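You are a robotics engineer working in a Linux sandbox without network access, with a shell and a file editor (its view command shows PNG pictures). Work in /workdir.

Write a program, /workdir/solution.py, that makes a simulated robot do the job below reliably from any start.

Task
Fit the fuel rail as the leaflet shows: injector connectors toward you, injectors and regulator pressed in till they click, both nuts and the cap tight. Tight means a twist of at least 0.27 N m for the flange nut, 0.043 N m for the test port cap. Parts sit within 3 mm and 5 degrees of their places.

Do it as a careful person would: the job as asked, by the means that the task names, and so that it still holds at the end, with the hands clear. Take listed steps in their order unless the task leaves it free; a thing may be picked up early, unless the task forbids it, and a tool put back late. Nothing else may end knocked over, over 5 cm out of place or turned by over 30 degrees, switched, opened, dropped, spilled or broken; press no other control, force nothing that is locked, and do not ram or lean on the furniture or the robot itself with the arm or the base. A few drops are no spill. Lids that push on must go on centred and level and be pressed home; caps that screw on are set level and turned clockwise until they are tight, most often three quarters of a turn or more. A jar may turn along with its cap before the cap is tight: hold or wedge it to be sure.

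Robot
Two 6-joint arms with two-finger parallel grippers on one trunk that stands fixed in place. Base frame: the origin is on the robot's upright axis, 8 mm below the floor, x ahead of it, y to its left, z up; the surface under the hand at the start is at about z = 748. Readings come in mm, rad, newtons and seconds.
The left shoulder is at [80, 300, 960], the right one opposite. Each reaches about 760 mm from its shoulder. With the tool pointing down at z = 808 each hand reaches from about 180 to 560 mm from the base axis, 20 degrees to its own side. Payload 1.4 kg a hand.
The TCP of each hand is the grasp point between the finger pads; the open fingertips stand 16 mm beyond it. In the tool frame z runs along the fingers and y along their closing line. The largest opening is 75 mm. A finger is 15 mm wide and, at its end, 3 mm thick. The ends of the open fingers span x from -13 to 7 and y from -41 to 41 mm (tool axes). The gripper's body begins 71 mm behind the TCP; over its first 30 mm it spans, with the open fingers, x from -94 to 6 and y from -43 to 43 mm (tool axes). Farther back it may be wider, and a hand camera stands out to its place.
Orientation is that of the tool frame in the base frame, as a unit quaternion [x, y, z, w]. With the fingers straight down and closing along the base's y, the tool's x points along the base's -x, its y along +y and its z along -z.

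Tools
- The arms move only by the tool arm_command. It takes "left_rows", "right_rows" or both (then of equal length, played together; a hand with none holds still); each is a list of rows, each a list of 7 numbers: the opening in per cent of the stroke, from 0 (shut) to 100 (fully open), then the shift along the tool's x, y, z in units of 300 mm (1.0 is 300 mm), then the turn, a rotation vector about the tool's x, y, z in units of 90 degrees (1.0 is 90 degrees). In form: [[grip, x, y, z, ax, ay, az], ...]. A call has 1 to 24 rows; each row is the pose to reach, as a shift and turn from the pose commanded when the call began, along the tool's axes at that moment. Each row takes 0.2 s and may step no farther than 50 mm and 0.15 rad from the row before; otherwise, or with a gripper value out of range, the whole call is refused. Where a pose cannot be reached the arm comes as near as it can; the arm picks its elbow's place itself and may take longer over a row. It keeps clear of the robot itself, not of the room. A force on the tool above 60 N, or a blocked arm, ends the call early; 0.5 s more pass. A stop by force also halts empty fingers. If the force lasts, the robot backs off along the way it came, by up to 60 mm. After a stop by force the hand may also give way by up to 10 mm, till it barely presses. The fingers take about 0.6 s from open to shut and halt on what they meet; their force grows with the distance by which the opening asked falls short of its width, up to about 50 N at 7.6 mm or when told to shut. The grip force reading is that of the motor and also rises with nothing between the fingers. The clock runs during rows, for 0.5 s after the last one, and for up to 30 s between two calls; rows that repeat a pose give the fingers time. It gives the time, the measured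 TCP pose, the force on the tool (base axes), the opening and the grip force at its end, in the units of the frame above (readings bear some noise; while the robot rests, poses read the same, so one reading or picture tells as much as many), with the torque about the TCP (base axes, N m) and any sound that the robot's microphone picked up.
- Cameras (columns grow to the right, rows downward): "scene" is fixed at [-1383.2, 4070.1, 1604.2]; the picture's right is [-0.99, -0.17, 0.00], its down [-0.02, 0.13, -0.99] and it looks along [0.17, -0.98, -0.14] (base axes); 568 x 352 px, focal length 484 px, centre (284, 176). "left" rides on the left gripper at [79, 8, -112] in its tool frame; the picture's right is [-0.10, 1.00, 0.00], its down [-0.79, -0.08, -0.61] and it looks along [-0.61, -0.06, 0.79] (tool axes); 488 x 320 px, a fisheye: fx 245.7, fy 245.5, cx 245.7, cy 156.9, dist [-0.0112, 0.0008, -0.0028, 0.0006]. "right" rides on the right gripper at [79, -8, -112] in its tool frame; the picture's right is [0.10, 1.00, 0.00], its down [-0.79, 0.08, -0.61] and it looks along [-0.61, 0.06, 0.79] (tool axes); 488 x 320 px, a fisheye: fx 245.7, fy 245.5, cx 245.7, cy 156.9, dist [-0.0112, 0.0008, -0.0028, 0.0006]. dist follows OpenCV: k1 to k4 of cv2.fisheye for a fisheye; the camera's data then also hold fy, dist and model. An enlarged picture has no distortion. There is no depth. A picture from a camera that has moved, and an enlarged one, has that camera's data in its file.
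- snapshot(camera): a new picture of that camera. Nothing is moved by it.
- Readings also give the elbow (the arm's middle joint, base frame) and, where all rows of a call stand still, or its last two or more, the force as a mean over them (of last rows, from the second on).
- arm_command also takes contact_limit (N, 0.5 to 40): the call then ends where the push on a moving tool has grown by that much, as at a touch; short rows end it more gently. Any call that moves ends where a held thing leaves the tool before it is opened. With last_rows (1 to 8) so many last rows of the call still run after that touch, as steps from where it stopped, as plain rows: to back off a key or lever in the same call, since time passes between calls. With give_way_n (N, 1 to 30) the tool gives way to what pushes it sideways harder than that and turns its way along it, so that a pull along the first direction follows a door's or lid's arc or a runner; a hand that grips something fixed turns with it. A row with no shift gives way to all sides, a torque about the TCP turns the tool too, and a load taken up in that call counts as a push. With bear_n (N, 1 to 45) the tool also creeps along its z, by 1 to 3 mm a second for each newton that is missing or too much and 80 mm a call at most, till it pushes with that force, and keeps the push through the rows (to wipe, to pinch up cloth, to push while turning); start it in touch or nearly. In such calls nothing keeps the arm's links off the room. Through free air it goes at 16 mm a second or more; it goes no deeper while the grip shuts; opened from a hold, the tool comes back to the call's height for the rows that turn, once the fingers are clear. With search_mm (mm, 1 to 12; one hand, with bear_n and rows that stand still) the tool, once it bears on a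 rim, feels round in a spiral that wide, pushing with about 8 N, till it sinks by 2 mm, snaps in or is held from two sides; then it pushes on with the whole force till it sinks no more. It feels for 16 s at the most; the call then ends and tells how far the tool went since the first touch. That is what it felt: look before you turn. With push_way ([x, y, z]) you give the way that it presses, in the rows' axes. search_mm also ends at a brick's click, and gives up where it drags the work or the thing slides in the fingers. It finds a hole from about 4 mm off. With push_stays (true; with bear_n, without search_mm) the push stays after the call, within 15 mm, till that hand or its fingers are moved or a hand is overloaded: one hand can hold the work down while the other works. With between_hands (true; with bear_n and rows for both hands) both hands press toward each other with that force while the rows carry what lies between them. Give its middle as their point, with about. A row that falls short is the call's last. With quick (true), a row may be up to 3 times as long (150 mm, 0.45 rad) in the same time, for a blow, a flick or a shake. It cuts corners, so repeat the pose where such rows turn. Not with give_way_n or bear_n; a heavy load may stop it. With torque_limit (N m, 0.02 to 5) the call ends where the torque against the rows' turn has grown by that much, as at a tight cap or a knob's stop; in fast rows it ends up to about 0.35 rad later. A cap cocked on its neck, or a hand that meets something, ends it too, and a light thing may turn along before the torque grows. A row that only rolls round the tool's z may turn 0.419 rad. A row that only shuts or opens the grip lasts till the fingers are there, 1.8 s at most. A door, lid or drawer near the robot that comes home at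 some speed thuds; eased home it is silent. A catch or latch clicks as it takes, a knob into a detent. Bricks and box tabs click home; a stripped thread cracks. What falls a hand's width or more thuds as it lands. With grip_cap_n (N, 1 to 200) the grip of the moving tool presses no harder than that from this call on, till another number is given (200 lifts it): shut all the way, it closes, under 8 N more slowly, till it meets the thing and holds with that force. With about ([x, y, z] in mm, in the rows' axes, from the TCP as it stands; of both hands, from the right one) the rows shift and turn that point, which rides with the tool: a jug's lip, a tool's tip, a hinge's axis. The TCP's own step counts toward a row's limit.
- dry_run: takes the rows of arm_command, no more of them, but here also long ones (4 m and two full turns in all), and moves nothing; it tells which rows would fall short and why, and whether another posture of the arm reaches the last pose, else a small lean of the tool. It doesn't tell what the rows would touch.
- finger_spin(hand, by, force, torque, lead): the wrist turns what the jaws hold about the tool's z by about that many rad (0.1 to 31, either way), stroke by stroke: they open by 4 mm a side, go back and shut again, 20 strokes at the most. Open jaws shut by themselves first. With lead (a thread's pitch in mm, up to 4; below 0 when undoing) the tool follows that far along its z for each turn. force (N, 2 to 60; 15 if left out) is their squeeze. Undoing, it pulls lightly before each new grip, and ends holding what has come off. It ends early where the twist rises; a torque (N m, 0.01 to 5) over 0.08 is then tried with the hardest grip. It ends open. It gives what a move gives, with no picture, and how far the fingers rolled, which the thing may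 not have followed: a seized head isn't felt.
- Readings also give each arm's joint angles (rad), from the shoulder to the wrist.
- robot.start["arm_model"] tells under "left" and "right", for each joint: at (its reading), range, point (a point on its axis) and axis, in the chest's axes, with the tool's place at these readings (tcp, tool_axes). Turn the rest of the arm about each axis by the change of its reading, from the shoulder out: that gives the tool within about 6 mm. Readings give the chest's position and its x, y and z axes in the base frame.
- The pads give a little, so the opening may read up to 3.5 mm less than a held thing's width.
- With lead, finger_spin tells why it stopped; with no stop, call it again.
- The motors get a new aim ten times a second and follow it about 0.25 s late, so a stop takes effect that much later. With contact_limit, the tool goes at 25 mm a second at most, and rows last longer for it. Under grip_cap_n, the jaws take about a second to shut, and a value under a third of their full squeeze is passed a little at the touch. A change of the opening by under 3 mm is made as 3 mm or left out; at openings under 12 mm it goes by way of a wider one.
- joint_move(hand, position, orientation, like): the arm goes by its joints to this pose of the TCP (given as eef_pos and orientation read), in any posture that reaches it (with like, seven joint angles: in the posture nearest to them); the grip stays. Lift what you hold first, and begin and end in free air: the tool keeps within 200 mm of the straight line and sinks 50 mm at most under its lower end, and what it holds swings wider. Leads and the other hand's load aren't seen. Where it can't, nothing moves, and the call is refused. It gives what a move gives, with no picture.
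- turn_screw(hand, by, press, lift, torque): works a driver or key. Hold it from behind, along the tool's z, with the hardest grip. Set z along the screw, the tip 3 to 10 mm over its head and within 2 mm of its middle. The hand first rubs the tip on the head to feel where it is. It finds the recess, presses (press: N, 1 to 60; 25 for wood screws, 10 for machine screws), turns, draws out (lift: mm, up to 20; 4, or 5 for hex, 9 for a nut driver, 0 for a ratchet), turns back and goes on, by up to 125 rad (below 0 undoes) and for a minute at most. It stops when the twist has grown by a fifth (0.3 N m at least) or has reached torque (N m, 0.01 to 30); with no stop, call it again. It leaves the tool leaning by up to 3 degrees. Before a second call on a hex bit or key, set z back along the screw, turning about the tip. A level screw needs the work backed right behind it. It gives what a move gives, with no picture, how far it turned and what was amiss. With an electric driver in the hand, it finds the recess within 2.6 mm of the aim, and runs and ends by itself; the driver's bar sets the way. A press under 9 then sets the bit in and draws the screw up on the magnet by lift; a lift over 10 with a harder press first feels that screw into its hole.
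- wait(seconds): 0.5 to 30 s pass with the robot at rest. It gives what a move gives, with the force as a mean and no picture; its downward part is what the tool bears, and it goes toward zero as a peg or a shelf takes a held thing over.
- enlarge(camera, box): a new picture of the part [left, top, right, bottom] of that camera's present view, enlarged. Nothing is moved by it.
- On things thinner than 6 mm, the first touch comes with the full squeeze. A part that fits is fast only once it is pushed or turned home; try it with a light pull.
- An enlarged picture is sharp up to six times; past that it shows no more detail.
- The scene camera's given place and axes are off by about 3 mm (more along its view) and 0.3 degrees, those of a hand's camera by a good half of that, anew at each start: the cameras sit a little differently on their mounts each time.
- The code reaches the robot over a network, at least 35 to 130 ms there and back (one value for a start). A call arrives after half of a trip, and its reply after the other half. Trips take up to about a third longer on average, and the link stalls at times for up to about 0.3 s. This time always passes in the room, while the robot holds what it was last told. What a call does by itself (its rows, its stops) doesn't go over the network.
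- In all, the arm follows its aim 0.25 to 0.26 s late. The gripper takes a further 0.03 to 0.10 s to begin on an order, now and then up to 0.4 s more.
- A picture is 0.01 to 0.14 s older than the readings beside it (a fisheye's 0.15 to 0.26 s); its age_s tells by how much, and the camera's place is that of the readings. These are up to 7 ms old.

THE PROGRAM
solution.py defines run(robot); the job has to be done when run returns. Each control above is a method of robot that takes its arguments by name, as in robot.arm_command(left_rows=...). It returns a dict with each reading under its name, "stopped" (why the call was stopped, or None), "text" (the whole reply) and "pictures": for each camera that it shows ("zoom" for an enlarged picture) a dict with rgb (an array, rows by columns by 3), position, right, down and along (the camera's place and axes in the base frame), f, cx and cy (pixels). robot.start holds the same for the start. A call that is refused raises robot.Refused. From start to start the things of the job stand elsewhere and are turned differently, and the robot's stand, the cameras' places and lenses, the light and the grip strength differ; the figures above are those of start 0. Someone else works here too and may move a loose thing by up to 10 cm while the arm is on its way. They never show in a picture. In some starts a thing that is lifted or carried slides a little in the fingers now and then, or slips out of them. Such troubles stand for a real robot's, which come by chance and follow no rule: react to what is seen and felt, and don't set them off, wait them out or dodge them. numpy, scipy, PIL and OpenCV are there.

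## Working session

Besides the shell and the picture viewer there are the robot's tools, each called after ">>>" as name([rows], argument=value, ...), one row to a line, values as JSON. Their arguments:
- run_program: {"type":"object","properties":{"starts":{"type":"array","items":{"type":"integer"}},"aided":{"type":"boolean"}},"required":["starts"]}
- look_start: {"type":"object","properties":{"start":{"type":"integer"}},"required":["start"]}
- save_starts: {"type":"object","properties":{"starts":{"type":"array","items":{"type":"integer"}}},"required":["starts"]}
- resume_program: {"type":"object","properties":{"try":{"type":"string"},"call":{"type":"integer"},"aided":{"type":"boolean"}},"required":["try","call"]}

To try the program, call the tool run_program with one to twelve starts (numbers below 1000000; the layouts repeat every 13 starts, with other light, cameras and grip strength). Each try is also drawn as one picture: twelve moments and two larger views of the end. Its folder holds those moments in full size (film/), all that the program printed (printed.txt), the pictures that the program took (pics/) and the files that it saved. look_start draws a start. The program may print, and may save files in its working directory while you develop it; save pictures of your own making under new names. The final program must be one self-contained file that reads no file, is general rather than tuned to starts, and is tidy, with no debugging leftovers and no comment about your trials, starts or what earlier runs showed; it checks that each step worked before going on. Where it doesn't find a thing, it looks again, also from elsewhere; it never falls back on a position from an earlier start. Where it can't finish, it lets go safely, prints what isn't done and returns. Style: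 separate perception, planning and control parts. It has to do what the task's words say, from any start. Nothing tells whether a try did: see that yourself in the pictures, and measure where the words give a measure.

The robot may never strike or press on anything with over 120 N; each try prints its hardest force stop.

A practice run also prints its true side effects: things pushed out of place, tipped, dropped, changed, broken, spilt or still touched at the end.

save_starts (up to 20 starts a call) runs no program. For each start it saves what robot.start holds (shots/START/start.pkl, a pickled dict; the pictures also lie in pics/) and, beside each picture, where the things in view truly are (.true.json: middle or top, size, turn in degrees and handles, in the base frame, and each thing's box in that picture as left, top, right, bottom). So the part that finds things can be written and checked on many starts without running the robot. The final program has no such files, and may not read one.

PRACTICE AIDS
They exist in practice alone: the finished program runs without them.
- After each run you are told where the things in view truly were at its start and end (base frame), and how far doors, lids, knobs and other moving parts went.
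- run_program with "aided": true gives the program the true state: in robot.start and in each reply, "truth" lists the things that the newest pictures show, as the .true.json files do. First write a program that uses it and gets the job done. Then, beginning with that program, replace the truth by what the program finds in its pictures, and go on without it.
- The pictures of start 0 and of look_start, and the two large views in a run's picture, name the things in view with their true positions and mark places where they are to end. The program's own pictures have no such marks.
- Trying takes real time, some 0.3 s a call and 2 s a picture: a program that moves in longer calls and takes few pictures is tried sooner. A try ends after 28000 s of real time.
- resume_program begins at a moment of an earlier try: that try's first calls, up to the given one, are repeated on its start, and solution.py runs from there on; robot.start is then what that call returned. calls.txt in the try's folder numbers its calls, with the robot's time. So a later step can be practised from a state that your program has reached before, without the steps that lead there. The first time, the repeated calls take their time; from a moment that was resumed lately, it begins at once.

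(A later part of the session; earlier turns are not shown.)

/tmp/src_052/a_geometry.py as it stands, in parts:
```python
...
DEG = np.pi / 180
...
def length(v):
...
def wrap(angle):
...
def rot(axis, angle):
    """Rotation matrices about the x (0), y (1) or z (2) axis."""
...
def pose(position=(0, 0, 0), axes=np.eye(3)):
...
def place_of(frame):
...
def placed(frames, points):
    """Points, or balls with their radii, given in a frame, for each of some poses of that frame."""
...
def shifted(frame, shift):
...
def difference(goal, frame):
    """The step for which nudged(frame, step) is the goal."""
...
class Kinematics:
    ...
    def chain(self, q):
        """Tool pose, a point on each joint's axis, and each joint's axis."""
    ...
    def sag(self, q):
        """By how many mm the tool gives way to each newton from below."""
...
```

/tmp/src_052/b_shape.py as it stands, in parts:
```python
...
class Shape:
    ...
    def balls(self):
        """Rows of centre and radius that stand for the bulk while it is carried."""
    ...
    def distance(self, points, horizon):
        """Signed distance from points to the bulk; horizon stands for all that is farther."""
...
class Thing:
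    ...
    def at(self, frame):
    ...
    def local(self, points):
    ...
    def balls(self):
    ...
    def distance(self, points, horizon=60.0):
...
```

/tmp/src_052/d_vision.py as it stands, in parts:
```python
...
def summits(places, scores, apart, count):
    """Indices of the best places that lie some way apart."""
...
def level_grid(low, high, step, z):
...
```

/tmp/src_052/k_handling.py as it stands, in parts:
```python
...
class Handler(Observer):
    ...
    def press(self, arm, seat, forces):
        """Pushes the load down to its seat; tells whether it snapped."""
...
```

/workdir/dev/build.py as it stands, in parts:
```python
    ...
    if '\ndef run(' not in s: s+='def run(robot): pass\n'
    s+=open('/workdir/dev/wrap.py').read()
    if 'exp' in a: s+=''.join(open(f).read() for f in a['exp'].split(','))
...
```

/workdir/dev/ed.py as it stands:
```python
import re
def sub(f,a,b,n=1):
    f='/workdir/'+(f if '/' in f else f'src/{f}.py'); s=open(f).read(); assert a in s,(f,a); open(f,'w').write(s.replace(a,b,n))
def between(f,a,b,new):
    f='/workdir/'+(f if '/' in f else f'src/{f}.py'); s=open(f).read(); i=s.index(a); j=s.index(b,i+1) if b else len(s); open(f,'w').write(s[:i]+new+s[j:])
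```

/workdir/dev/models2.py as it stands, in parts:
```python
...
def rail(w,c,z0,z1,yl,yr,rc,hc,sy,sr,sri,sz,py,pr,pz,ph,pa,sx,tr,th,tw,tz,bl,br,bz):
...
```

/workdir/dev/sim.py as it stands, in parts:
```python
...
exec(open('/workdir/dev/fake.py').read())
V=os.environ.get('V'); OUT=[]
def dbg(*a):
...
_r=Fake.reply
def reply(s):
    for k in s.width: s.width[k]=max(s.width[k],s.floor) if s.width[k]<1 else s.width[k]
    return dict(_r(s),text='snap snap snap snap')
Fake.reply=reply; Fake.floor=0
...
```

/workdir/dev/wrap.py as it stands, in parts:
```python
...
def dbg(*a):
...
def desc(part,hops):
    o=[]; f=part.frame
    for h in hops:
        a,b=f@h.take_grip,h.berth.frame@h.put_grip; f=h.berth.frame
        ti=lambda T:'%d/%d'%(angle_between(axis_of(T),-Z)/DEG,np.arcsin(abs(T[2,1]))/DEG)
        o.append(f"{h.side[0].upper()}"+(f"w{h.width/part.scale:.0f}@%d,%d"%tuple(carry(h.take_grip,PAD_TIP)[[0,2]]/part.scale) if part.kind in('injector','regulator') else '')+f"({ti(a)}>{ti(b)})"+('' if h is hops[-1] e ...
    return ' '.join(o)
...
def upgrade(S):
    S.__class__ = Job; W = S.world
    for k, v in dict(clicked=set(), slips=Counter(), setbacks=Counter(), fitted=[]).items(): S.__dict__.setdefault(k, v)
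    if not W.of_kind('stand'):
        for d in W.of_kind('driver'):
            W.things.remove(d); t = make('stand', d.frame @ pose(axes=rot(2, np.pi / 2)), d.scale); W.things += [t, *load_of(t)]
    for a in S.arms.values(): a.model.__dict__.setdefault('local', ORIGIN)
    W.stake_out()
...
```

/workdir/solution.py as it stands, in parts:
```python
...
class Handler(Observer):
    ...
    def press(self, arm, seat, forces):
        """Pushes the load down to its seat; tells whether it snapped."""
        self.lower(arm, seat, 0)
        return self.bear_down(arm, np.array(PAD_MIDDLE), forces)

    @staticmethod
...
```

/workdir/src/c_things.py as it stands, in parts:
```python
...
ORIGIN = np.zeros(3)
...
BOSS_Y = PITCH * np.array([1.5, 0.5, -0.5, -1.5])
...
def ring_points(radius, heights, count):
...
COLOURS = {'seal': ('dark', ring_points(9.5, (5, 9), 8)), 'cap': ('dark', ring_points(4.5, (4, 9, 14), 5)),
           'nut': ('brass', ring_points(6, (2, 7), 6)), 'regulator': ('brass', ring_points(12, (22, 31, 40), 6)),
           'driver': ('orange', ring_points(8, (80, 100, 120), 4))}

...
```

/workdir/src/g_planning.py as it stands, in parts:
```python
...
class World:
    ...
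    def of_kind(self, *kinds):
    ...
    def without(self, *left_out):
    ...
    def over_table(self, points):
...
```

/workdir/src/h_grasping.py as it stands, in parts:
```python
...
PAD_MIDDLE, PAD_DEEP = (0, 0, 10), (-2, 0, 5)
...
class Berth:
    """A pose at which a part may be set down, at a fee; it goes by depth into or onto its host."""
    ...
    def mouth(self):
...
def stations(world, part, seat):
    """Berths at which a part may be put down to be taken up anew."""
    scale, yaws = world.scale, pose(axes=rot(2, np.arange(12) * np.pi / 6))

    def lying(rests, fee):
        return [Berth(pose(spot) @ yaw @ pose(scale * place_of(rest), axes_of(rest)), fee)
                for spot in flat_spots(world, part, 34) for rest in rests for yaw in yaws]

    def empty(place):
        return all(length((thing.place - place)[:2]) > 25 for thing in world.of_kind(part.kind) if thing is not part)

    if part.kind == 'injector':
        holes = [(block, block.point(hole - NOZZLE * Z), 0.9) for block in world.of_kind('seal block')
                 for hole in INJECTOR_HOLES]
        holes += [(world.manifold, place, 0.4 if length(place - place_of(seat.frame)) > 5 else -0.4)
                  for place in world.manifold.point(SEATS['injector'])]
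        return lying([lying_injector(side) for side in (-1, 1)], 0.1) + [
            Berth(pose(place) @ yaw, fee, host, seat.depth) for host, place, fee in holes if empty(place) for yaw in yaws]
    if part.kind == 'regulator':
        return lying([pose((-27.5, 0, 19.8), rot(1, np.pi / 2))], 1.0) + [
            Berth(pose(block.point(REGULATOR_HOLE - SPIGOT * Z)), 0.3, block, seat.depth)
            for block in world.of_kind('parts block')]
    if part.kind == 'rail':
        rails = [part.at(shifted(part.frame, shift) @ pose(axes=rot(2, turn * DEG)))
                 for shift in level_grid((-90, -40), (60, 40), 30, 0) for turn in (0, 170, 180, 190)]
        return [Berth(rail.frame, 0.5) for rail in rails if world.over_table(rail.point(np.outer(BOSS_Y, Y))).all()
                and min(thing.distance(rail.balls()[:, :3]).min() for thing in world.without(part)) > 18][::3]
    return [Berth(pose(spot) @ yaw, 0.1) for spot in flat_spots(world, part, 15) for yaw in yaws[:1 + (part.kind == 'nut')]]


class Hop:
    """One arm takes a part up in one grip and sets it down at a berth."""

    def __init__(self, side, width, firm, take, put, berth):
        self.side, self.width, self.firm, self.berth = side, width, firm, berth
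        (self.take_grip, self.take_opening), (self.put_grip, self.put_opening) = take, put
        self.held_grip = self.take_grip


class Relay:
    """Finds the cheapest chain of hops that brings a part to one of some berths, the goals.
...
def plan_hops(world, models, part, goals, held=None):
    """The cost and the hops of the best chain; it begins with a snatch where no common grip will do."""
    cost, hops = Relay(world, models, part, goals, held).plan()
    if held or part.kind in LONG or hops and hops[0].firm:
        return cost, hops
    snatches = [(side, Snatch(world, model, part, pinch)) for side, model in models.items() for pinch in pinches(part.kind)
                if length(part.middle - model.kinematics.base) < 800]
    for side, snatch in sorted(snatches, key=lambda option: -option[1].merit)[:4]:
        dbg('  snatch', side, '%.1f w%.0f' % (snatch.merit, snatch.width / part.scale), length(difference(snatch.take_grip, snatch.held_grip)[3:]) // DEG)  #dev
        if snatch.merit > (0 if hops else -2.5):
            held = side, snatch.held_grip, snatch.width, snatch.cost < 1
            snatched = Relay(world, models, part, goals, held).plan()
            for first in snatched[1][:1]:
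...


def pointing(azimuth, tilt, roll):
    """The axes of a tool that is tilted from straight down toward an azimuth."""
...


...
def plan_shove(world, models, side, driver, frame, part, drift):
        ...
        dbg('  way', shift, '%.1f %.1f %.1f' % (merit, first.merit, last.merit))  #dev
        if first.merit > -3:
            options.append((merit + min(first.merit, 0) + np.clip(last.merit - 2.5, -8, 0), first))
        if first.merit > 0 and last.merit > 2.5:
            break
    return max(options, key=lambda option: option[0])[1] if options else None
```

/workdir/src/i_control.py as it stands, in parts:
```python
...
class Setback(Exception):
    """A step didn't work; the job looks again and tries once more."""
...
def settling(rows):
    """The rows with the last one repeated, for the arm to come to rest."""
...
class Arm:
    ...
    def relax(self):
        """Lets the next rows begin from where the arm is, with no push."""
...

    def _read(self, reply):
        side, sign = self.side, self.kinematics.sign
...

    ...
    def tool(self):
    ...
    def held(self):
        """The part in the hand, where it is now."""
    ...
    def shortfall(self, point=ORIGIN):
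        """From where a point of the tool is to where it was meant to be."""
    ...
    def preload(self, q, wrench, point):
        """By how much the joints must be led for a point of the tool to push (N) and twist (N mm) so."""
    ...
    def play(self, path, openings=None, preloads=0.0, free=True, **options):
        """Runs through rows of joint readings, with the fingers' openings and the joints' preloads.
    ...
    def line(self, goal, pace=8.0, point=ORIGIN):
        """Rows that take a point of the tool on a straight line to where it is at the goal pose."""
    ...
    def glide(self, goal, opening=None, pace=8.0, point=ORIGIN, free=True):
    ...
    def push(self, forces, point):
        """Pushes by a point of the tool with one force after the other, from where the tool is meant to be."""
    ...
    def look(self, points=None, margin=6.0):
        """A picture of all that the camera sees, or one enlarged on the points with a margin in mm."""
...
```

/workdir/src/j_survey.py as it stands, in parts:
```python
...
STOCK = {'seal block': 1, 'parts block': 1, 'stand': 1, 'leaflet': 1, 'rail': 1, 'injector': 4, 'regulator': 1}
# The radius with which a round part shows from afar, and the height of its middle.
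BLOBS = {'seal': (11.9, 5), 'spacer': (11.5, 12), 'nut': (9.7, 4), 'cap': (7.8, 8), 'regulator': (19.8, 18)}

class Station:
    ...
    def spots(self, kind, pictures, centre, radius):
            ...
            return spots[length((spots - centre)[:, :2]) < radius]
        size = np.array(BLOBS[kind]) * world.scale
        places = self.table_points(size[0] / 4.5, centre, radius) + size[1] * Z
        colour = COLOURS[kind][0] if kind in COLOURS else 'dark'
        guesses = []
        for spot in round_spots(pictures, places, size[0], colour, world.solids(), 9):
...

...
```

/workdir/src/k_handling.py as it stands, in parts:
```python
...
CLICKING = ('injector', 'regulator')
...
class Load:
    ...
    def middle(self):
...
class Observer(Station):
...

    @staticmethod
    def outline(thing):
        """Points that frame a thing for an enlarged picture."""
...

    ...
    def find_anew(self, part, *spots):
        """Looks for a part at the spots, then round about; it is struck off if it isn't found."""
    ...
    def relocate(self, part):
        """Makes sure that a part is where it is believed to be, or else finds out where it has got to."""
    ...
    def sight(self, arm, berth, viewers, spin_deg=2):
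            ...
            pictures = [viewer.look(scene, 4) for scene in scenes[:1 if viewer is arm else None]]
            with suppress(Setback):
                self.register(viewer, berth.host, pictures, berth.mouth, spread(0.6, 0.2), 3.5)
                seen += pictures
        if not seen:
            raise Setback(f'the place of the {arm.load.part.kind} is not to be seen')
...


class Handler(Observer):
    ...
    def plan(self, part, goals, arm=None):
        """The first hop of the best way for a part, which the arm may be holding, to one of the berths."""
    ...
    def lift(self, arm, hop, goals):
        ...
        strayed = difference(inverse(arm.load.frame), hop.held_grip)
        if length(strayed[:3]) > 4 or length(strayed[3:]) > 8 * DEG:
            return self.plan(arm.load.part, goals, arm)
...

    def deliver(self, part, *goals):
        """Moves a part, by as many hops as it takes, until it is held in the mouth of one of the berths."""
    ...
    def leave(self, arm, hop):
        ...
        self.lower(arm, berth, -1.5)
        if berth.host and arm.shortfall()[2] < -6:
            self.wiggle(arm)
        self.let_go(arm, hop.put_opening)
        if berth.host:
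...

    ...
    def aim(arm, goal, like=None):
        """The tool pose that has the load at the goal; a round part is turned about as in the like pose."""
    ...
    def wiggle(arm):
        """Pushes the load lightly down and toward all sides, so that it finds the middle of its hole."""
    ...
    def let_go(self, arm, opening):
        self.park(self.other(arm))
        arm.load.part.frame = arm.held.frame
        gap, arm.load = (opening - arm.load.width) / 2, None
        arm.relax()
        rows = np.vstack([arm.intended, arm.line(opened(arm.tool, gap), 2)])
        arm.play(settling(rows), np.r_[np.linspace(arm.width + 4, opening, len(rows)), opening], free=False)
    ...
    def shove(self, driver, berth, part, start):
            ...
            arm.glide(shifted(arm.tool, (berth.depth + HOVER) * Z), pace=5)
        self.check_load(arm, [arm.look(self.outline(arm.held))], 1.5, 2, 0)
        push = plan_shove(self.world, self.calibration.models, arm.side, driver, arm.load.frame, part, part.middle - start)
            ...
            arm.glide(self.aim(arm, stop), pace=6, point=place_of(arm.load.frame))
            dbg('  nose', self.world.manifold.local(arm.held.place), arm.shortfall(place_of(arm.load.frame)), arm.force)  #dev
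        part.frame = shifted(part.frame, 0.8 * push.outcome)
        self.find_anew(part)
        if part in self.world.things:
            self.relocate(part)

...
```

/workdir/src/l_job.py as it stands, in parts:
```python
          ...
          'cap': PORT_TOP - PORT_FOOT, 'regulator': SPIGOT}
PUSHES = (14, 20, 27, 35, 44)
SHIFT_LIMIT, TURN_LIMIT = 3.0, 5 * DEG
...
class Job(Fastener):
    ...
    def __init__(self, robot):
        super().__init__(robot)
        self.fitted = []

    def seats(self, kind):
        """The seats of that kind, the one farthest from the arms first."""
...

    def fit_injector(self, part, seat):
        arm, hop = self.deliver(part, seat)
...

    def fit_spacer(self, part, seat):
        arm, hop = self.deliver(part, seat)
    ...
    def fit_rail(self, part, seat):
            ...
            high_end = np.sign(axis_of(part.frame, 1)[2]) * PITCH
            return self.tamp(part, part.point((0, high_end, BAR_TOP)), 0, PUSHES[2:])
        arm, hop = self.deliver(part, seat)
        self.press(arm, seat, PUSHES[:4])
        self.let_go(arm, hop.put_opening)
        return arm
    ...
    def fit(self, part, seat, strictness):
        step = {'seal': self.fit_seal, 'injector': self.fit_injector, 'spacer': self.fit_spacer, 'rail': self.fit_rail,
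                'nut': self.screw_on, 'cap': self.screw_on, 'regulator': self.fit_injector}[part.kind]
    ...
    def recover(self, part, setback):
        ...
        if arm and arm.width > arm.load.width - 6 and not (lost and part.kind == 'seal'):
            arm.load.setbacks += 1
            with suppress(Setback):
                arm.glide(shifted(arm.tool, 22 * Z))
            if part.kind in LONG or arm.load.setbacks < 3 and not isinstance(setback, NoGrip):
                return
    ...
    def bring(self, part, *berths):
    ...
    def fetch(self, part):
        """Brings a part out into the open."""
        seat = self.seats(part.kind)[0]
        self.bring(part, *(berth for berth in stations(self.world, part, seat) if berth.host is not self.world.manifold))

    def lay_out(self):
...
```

```bash
cd /workdir && cat > /tmp/e1.py <<'EOF'
exec(open('/workdir/dev/ed.py').read())
sub('i_control','''    def _read(self, reply):''','''    def follow(self, share):
        """Lets the next push count from that share of the way by which the hand has given."""
        self.intended = self.intended + share * (self.q - self.intended)

    def _read(self, reply):''')
between('k_handling','''    @staticmethod
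    def lower(arm''','''    @staticmethod
    def bear_down''','''    def lower(self, arm, berth, height):
        """Goes down until the load is at that height over its pose in the berth; where it sticks, it is wiggled.

        The soft wrist turns friction from below into a push aside, which jams; so a force straight down leads the way.
        """
        tip, goal = place_of(arm.load.frame), shifted(arm.tool, (place_of(berth.frame) - arm.held.place + height)[2] * Z)
        for force in (2 * bool(berth.host), 4, 6, 8):
            arm.relax()
            if force > 4:
                self.wiggle(arm)
                arm.relax()
            rows = settling(arm.line(goal, 4))
            to_go = np.abs(arm.model.tool(rows)[:, 2, 3] - goal[2, 3])
            leads = np.minimum(force, to_go / arm.kinematics.sag(arm.q))
            arm.play(rows, None, np.outer(leads, arm.preload(arm.q, np.r_[-Z, ORIGIN], tip)), free=False)
            dbg('  lowered', arm.held.place - place_of(berth.frame), arm.force)  #dev
            if arm.shortfall(tip)[2] > height - 5 or not berth.host:
                return
        raise Setback(f'the {arm.load.part.kind} sticks on its way in')

''')
sub('k_handling','''        if berth.host and arm.shortfall()[2] < -6:
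            self.wiggle(arm)
''','')
sub('k_handling','''        arm.load.part.frame = arm.held.frame
        gap,''','''        arm.load.part.frame = arm.held.frame
        if arm.load.snapped and arm.load.part.kind in CLICKING:
            self.clicked.add(arm.load.part)
        gap,''')
between('l_job','    def fit_injector','    def fit_spacer','''    def click_in(self, part, seat):
        """If a part doesn't click, it is let go to be taken anew where it stands or, every other time, drawn out."""
        arm, hop = self.deliver(part, seat)
        self.lower(arm, seat, 0)
        if hop.firm:
            self.bear_down(arm, np.array(PAD_MIDDLE), PUSHES, rock=True)
            self.presses[part] += 1
            if not arm.load.snapped and self.presses[part] % 2 == 0:
                raise Setback(f'the {part.kind} has not clicked')
        self.let_go(arm, hop.put_opening)
        return arm

''')
sub('l_job','PUSHES = (14, 20, 27, 35, 44)','PUSHES = (14, 20, 27, 35, 41, 47)')
sub('l_job','''        self.press(arm, seat, PUSHES[:4])
''','''        self.lower(arm, seat, 0)
        self.bear_down(arm, np.array(PAD_MIDDLE), PUSHES[:3])
''')
sub('l_job','0, PUSHES[2:])','0, PUSHES[2:5])')
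sub('l_job','self.fit_injector','self.click_in',2)
sub('l_job','        self.fitted = []','        self.fitted, self.presses = [], Counter()')
sub('l_job','''            arm.load.setbacks += 1
            with suppress(Setback):
                arm.glide(shifted(arm.tool, 22 * Z))
''','''            with suppress(Setback):
                arm.glide(shifted(arm.tool, 22 * Z))
            arm.load.setbacks, arm.load.snapped = arm.load.setbacks + 1, False
''')
sub('dev/wrap.py','fitted=[])','fitted=[], presses=Counter())')
sub('dev/sim.py',"return dict(_r(s),text='snap snap snap snap')","return dict(_r(s),text='snap' if any(f.name=='bear_down' for f in traceback.extract_stack()) else '')")
sub('dev/sim.py',"V=os.environ","import traceback\nV=os.environ")
EOF
python3 /tmp/e1.py; grep -n "clicked" src/*
```

```text
src/k_handling.py:187:        self.clicked, self.slips, self.setbacks = set(), Counter(), Counter()
src/k_handling.py:291:            elif part in self.clicked or not (part.kind in CLICKING and hop.berth.holds(part) and self.twist(arm, hop.berth)):
src/k_handling.py:293:                self.clicked.discard(part)
src/k_handling.py:411:            self.clicked.add(arm.load.part)
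src/l_job.py:56:                raise Setback(f'the {part.kind} has not clicked')
src/l_job.py:88:        allowed, shares = np.array([1, max(strictness, 0.75 * (part in self.clicked))]), []
src/l_job.py:91:        if not shares or part in self.clicked and (shares[0] > allowed).any():
src/l_job.py:95:        if (np.mean(shares, axis=0) < allowed).all() and (part in self.clicked or part.kind not in CLICKING):
```

```bash
cd /workdir && sed -n '/^class Thing/,$p' src/b_shape.py; grep -n "^def " src/a_geometry.py | cut -d: -f2- | tr '\n' ' '; grep -h "TEXT" runs/055_start6[678]/dbg.txt | sed -E 's/^\[[0-9]+\] //; s/[0-9.]+/N/g' | sort | uniq -c | sort -rn | cut -c1-200 | head
```

```text
class Thing:
    """A shape at a pose, with the job's common size factor."""

    def __init__(self, kind, shape, frame, scale=1.0):
        self.kind, self.shape, self.frame, self.scale = kind, shape, frame, scale

    def at(self, frame):
        return Thing(self.kind, self.shape, frame, self.scale)

    @property
    def place(self):
        return place_of(self.frame)

    @property
    def middle(self):
        return self.point(self.shape.middle)

    @property
    def size(self):
        return self.shape.size * self.scale

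    def point(self, local):
        return carry(self.frame, np.asarray(local, float) * self.scale)

    def local(self, points):
        return carry(inverse(self.frame), points) / self.scale

    def first_hit(self, eye, rays):
        return self.shape.first_hit(self.local(eye), rays @ axes_of(self.frame)) * self.scale

    def balls(self):
        balls = self.shape.balls * self.scale
        return np.column_stack([carry(self.frame, balls[:, :3]), balls[:, 3]])

    def distance(self, points, horizon=60.0):
        return self.shape.distance(self.local(points), horizon / self.scale) * self.scale
def unit(v): def length(v): def dot(a, b): def wrap(angle): def angle_between(a, b): def heading(v): def rot(axis, angle): def rotation(vector): def rotation_vector(matrix): def swing(a, b): def square_to(v): def transposed(matrix): def turned(matrix, v): def pose(position=(0, 0, 0), axes=np.eye(3)): def place_of(frame): def axes_of(frame): def axis_of(frame, index=2): def inverse(frame): def carry(frame, points): def placed(frames, points): def shifted(frame, shift): def nudged(frame, step): def difference(goal, frame): def turned_about(frame, point, matrix): def lever(arm): def spread(shift, turn_deg, axes=np.eye(3)): def spread_at(covariance, arm):      16 TEXT None ['heard: snap']
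     11 TEXT stopped in row N (left hand): the held thing left the tool; the commanded pose is now the measured one ['stopped in row N (left hand): the held thing left the tool; the commanded pose is 
      9 TEXT stopped in row N (right hand): the held thing left the tool; the commanded pose is now the measured one ['stopped in row N (right hand): the held thing left the tool; the commanded pose i
      1 TEXT None ['heard: pop']
```

```bash
cd /workdir && cat > /tmp/e2.py <<'EOF'
exec(open('/workdir/dev/ed.py').read())
between('h_grasping','''    for side, snatch in sorted(snatches''','''def pointing''','''    least = 0 if hops else -2.5
    for side, snatch in sorted(snatches, key=lambda option: -option[1].merit)[:4]:
        dbg('  snatch', side, '%.1f w%.0f' % (snatch.merit, snatch.width / part.scale), length(difference(snatch.take_grip, snatch.held_grip)[3:]) // DEG)  #dev
        if snatch.merit > least:
            take, firm = (snatch.take_grip, snatch.opening), snatch.cost < 1
            onward_cost, onward = Relay(world, models, part, goals, (side, snatch.held_grip, snatch.width, firm)).plan()
            if onward:
                onward[0].take_grip, onward[0].take_opening = take
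                return onward_cost, onward
            hops = hops or [Hop(side, snatch.width, firm, take, (None, None), Berth(part.frame), snatch.held_grip)]
    return cost, hops


''')
sub('h_grasping','''    """The cost and the hops of the best chain; it begins with a snatch where no common grip will do."""''','''    """The cost and the hops of the best chain.

    Where no common grip will do, it begins with a snatch, or is only a snatch that has no grip for setting down.
    """''')
sub('h_grasping','firm, take, put, berth):','firm, take, put, berth, held_grip=None):')
sub('h_grasping','self.held_grip = self.take_grip','self.held_grip = self.take_grip if held_grip is None else held_grip')
sub('k_handling','''        if length(strayed[:3]) > 4 or''','''        if hop.put_grip is None or length(strayed[:3]) > 4 or''')
sub('dev/wrap.py','    for h in hops:\n','    for h in hops:\n        if h.put_grip is None: return "snatch-only"\n')
between('h_grasping','''        rails = [part.at(shifted''','''    return [Berth(pose(spot) @ yaw, 0.1)''','''        turns = pose(axes=rot(2, np.array([0, 160, 170, 180, 190, 200]) * DEG))
        frames = (shifted(part.frame, level_grid((-105, -60), (75, 60), 15, 0))[:, None] @ turns).reshape(-1, 4, 4)
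        cups, bulk = (placed(frames, scale * points) for points in (np.outer(BOSS_Y, Y), part.shape.balls[:, :3]))
        room = np.min([thing.distance(bulk.reshape(-1, 3)) for thing in world.without(part)], axis=0).reshape(len(frames), -1)
        merits = (np.minimum(room.min(axis=1), 45) - 17) * world.over_table(cups).all(axis=1)
        return [Berth(frame, 0.5) for frame in frames[summits(cups.reshape(len(frames), -1), merits, 70, 30)]]
''')
sub('l_job','''        """Brings a part out into the open."""
        seat = self.seats(part.kind)[0]
        self.bring(part, *(berth for berth in stations(self.world, part, seat) if berth.host is not self.world.manifold))
''','''        """Brings a part out into the open, and rather not next to the rail, which may have to be turned round."""
        world = self.world
        berths = [berth for berth in stations(world, part, self.seats(part.kind)[0]) if berth.host is not world.manifold]
        for berth in berths:
            berth.fee += 0.7 * any(rail.distance(berth.mouth[None], 130)[0] < 120 for rail in world.of_kind('rail'))
        self.bring(part, *berths)
''')
sub('c_things',''', ring_points(12, (22, 31, 40), 6)),
           'driver': ('orange', ring_points(8, (80, 100, 120), 4))}''',''', ring_points(12, (22, 31, 40), 6))}''')
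sub('j_survey','''# The radius with which a round part shows from afar, and the height of its middle.
BLOBS = {'seal': (11.9, 5), 'spacer': (11.5, 12), 'nut': (9.7, 4), 'cap': (7.8, 8), 'regulator': (19.8, 18)}''','''# The colour and the radius with which a part shows from afar, and the height of its middle.
BLOBS = {'seal': ('dark', 11.9, 5), 'spacer': ('dark', 11.5, 12), 'nut': ('brass', 9.7, 4), 'cap': ('dark', 7.8, 8),
         'regulator': ('brass', 19.8, 18), 'driver': ('orange', 14.5, 14)}''')
sub('j_survey','''        size = np.array(BLOBS[kind]) * world.scale
''','''        colour, size = BLOBS[kind][0], np.array(BLOBS[kind][1:]) * world.scale
''')
sub('j_survey','''        colour = COLOURS[kind][0] if kind in COLOURS else 'dark'
''','')
sub('k_handling','''[arm.look(self.outline(arm.held))], 1.5, 2, 0)''','''[arm.look(self.outline(arm.held))], 1.5, 5, 0)''')
sub('k_handling','''arm.shortfall(place_of(arm.load.frame)), arm.force)  #dev
''','''arm.shortfall(place_of(arm.load.frame)), arm.force)  #dev
            if arm.shortfall(place_of(arm.load.frame))[2] < -8:
                self.relocate(part)
                raise Setback('the driver has come down on something')
''')
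between('h_grasping','''        if first.merit > -3:''','''    return max(options''','''        if first.merit > -3:
            options.append((merit + min(first.merit - 3, 0) + np.clip(last.merit - 4.5, -8, 0), first))
        if first.merit > 2 and last.merit > 4:
            break
''')
EOF
python3 /tmp/e2.py; grep -h "nose" runs/055_start*/dbg.txt | awk '{$1="";print}' | cut -c1-90 | head -40
```

```text
 nose [141.13 34.38 10.5 ] [ 1.34 -0.11 0.42] [-0.6 0.7 0.8]
 nose [149.98 106.12 12.29] [-2.23 -0.28 -1.37] [-2.9 -2.8 -0.5]
 nose [147.86 98.15 47.17] [-0.7 -0.22 -0.3 ] [-2.6 -0.6 -3.5]
 nose [141.89 88.09 9.62] [ 1.31 -0.12 0.47] [-0.7 -0.1 1.5]
 nose [155.81 159.15 13.26] [-3.45 -0.06 -3.17] [-8.8 -5.2 -0.8]
 nose [152.09 151.6 48.67] [-0.73 -0.33 -2.63] [ 7.3 4.6 -0.8]
 nose [126.58 210.97 11.35] [1.72 0.15 1.53] [ 2.1 1.6 -0.2]
 nose [164.39 195.48 19.54] [-2.68 -4.88 -6.67] [-7.2 -6.5 1.2]
 nose [155.09 193.64 46.59] [-0.44 1.24 2.24] [ 0.1 -0.3 -3.9]
 nose [142.39 201.25 13.92] [-0.54 0.12 0.13] [1.2 1.5 1.2]
 nose [172.59 177.09 15.43] [-1.56 -1.64 -1.38] [-4.5 -4.3 1. ]
 nose [165.41 180.85 49.68] [-0.41 -0.05 0.32] [-0.9 -1.1 -3.4]
 nose [190.48 98.79 11.37] [ 0.29 -0.12 0.53] [-8.5 -3.3 0.5]
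 nose [179.37 157.42 16.78] [-2.99 -1.77 -4.89] [-8.6 -4.9 -0.1]
 nose [178.71 148.47 47.06] [-0.41 -0.46 0.78] [ 2. 1.7 -3.8]
 nose [148.48 115.57 9.76] [-0.41 -0.63 0.76] [-2. -0.3 2.9]
 nose [158.18 153.72 12.24] [-1.12 -0.91 -1.72] [-8.9 -2.9 0.8]
 nose [156.12 145.74 47.35] [-0.91 -0.7 -0.89] [ 2.5 0.9 -3.2]
 nose [172.56 128.73 11.01] [-1.92 -0.16 -0.69] [-9. -3.2 0.1]
 nose [173.64 167.8 12.9 ] [-1.87 -0.31 -2.59] [-3.6 -3.4 0. ]
 nose [170.94 160.62 44.74] [ 0.63 -1.02 1.52] [ 3.5 1.7 -3.7]
 nose [141.53 23.84 9.69] [2.06 0.12 0.27] [-0.3 -0.1 1.6]
 nose [145.67 -57.68 8.08] [ 2.02 -0.28 1.67] [ 6.9 3.4 -2.2]
 nose [147.22 -48.35 50.22] [ 0.25 -0.31 0.71] [ 2.7 0.6 -3.1]
 nose [167.41 -53.72 8.56] [2.32 1.2 1.21] [-3.9 -0.8 0.6]
 nose [ 161.05 -134.57 7.94] [2.12 0.36 1.75] [ 6.1 1.4 -2.1]
 nose [ 164.49 -125.39 50.35] [-0.26 0.5 0.55] [-0.3 -0.7 -4.1]
 nose [141.02 63.89 12.7 ] [ 0.7 0.81 -1.53] [0. 0.7 0.7]
 nose [143.32 -7.18 11.31] [ 0.67 -0.12 -0.14] [ 6.2 2. -3.8]
 nose [144.72 1.25 47.61] [-0.99 -0.57 -0.42] [-1.5 -1. -3.6]
 nose [154.8 19.03 9.12] [1.16 1.15 0.56] [0.7 0.5 1. ]
 nose [156.15 -52.75 7.23] [1.95 0.94 2.44] [ 7. 4.6 -2.1]
 nose [158.77 -43.81 45.88] [-0.89 -0.02 -0.18] [ 5.4 0.8 -4. ]
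 nose [149.04 -47.36 10.23] [-2.1 -0.36 -0.48] [ 0.5 -0.2 0.8]
 nose [ 166.61 -117.04 11.71] [-1.91 -0.48 -1.95] [-7.3 0.7 0.6]
 nose [ 163.26 -108.45 44.32] [-0.53 -1.3 1.45] [-0.6 0. -4.8]
 nose [ 164.69 -101.03 8.41] [ 0.97 -0.16 0.92] [-7.9 -1.4 -0.4]
 nose [ 159.04 -172.79 9.75] [-0.81 -0.07 -0.42] [ 7.2 1.8 -2.3]
 nose [ 161.72 -164.78 47.85] [-2.66 -0.13 -2.51] [ 4.7 0.3 -2.9]
 nose [ 159.4 -161.88 9.22] [-0.33 -0.19 0.42] [-0.4 0.4 0.8]
```

```bash
cd /workdir && cat > /tmp/e3.py <<'EOF'
exec(open('/workdir/dev/ed.py').read())
between('k_handling','''        for stop in push.stops[[1, 3, 4]]:''','''        self.find_anew(part)
        if part in''','''        nose = place_of(arm.load.frame)
        arm.glide(self.aim(arm, push.stops[1]), pace=6, point=nose)
        down = arm.shortfall(nose)[2] > -8
        for stop in push.stops[[3, 4] if down else [0]]:
            dbg('  nose', self.world.manifold.local(arm.held.place), arm.shortfall(nose), arm.force)  #dev
            arm.glide(self.aim(arm, stop), pace=6, point=nose)
        part.frame = shifted(part.frame, 0.8 * down * push.outcome)
''')
EOF
python3 /tmp/e3.py; cat dev/par2.sh; head -20 dev/vt.py; (K=rail timeout 400 python3 dev/sim.py 055_start70:783 2>&1 | tail -5) & (timeout 550 python3 dev/sim.py 1 2>&1 | tail -12); wait
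```

```text
# par2.sh script prefix n... : splits the starts over two processes
export OMP_NUM_THREADS=1 OPENBLAS_NUM_THREADS=1; s=$1; p=$2; shift 2; A=(); B=(); i=0
for n in "$@"; do if ((i++%2)); then B+=($p$n); else A+=($p$n); fi; done
(timeout 560 python3 $s "${A[@]}" > /tmp/a.txt 2>&1 & timeout 560 python3 $s "${B[@]}" > /tmp/b.txt 2>&1; wait); cat /tmp/a.txt /tmp/b.txt
import pickle,glob,sys,os,time
for f in sorted(glob.glob('/workdir/src/[a-z]_*.py')): exec(compile(open(f).read(),f,'exec'))
exec(open('/workdir/dev/mounts.py').read())
np.set_printoptions(precision=2,suppress=True,linewidth=170)
def loadlog(n): return pickle.load(open(glob.glob(f'/workdir/runs/{n}*/log.pkl')[0],'rb'))
def sheet(ims,cols,sc=1,labels=None,name='a',flip=False):
    out=[]
    for k,im in enumerate(ims):
        im=im[...,::-1] if im.ndim==3 else np.dstack([im]*3)
        if flip: im=im[::-1,::-1]
        im=cv2.resize(np.ascontiguousarray(im),None,fx=sc,fy=sc,interpolation=cv2.INTER_AREA if sc<1 else cv2.INTER_CUBIC)
        if labels is not None: cv2.putText(im,str(labels[k]),(3,14),0,.5,(0,255,255),1)
        out.append(im)
    H=max(i.shape[0] for i in out); W=max(i.shape[1] for i in out); rows=-(-len(out)//cols); M=np.zeros((rows*H,cols*W,3),np.uint8)
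    for k,i in enumerate(out): M[k//cols*H:k//cols*H+i.shape[0],k%cols*W:k%cols*W+i.shape[1]]=i
    cv2.imwrite(f'/workdir/pics/{name}.png',M)
def readcam(d): return pose(d['position'],Rotation.from_matrix(np.stack([d['right'],d['down'],d['along']],1)).as_matrix())
def readtool(st,side): return pose(st[side+'_eef_pos'],Rotation.from_quat(st[side+'_orientation']).as_matrix())
def overlay(pic,things,others=(),sc=1.5,pitch=5,handmask=False):
    im=cv2.resize(pic.rgb,None,fx=sc,fy=sc,interpolation=cv2.INTER_CUBIC)
055_start70:783 rail 5.22:R(10/0>9/0)up434,-77
055_start70:783 3s 31 calls
1 injector 5.14:Rw22@0,27(13/5>17/9)ly396,-525 4.60:Lw22@0,28(29/5>30/5)ly509,40 4.32:Lw40@-8,45(20/7>70/0)up415,-296 4.49:Lw22@0,32(14/3>15/5)ly413,67
1 86s 455 calls
```

```bash
cd /workdir && python3 dev/build.py exp=dev/x6.py; df -h /workdir | tail -1; du -sh runs
```

```text
3630 lines
/dev/vda        252G  6.4G   75G   8% /
4.9G	runs
```

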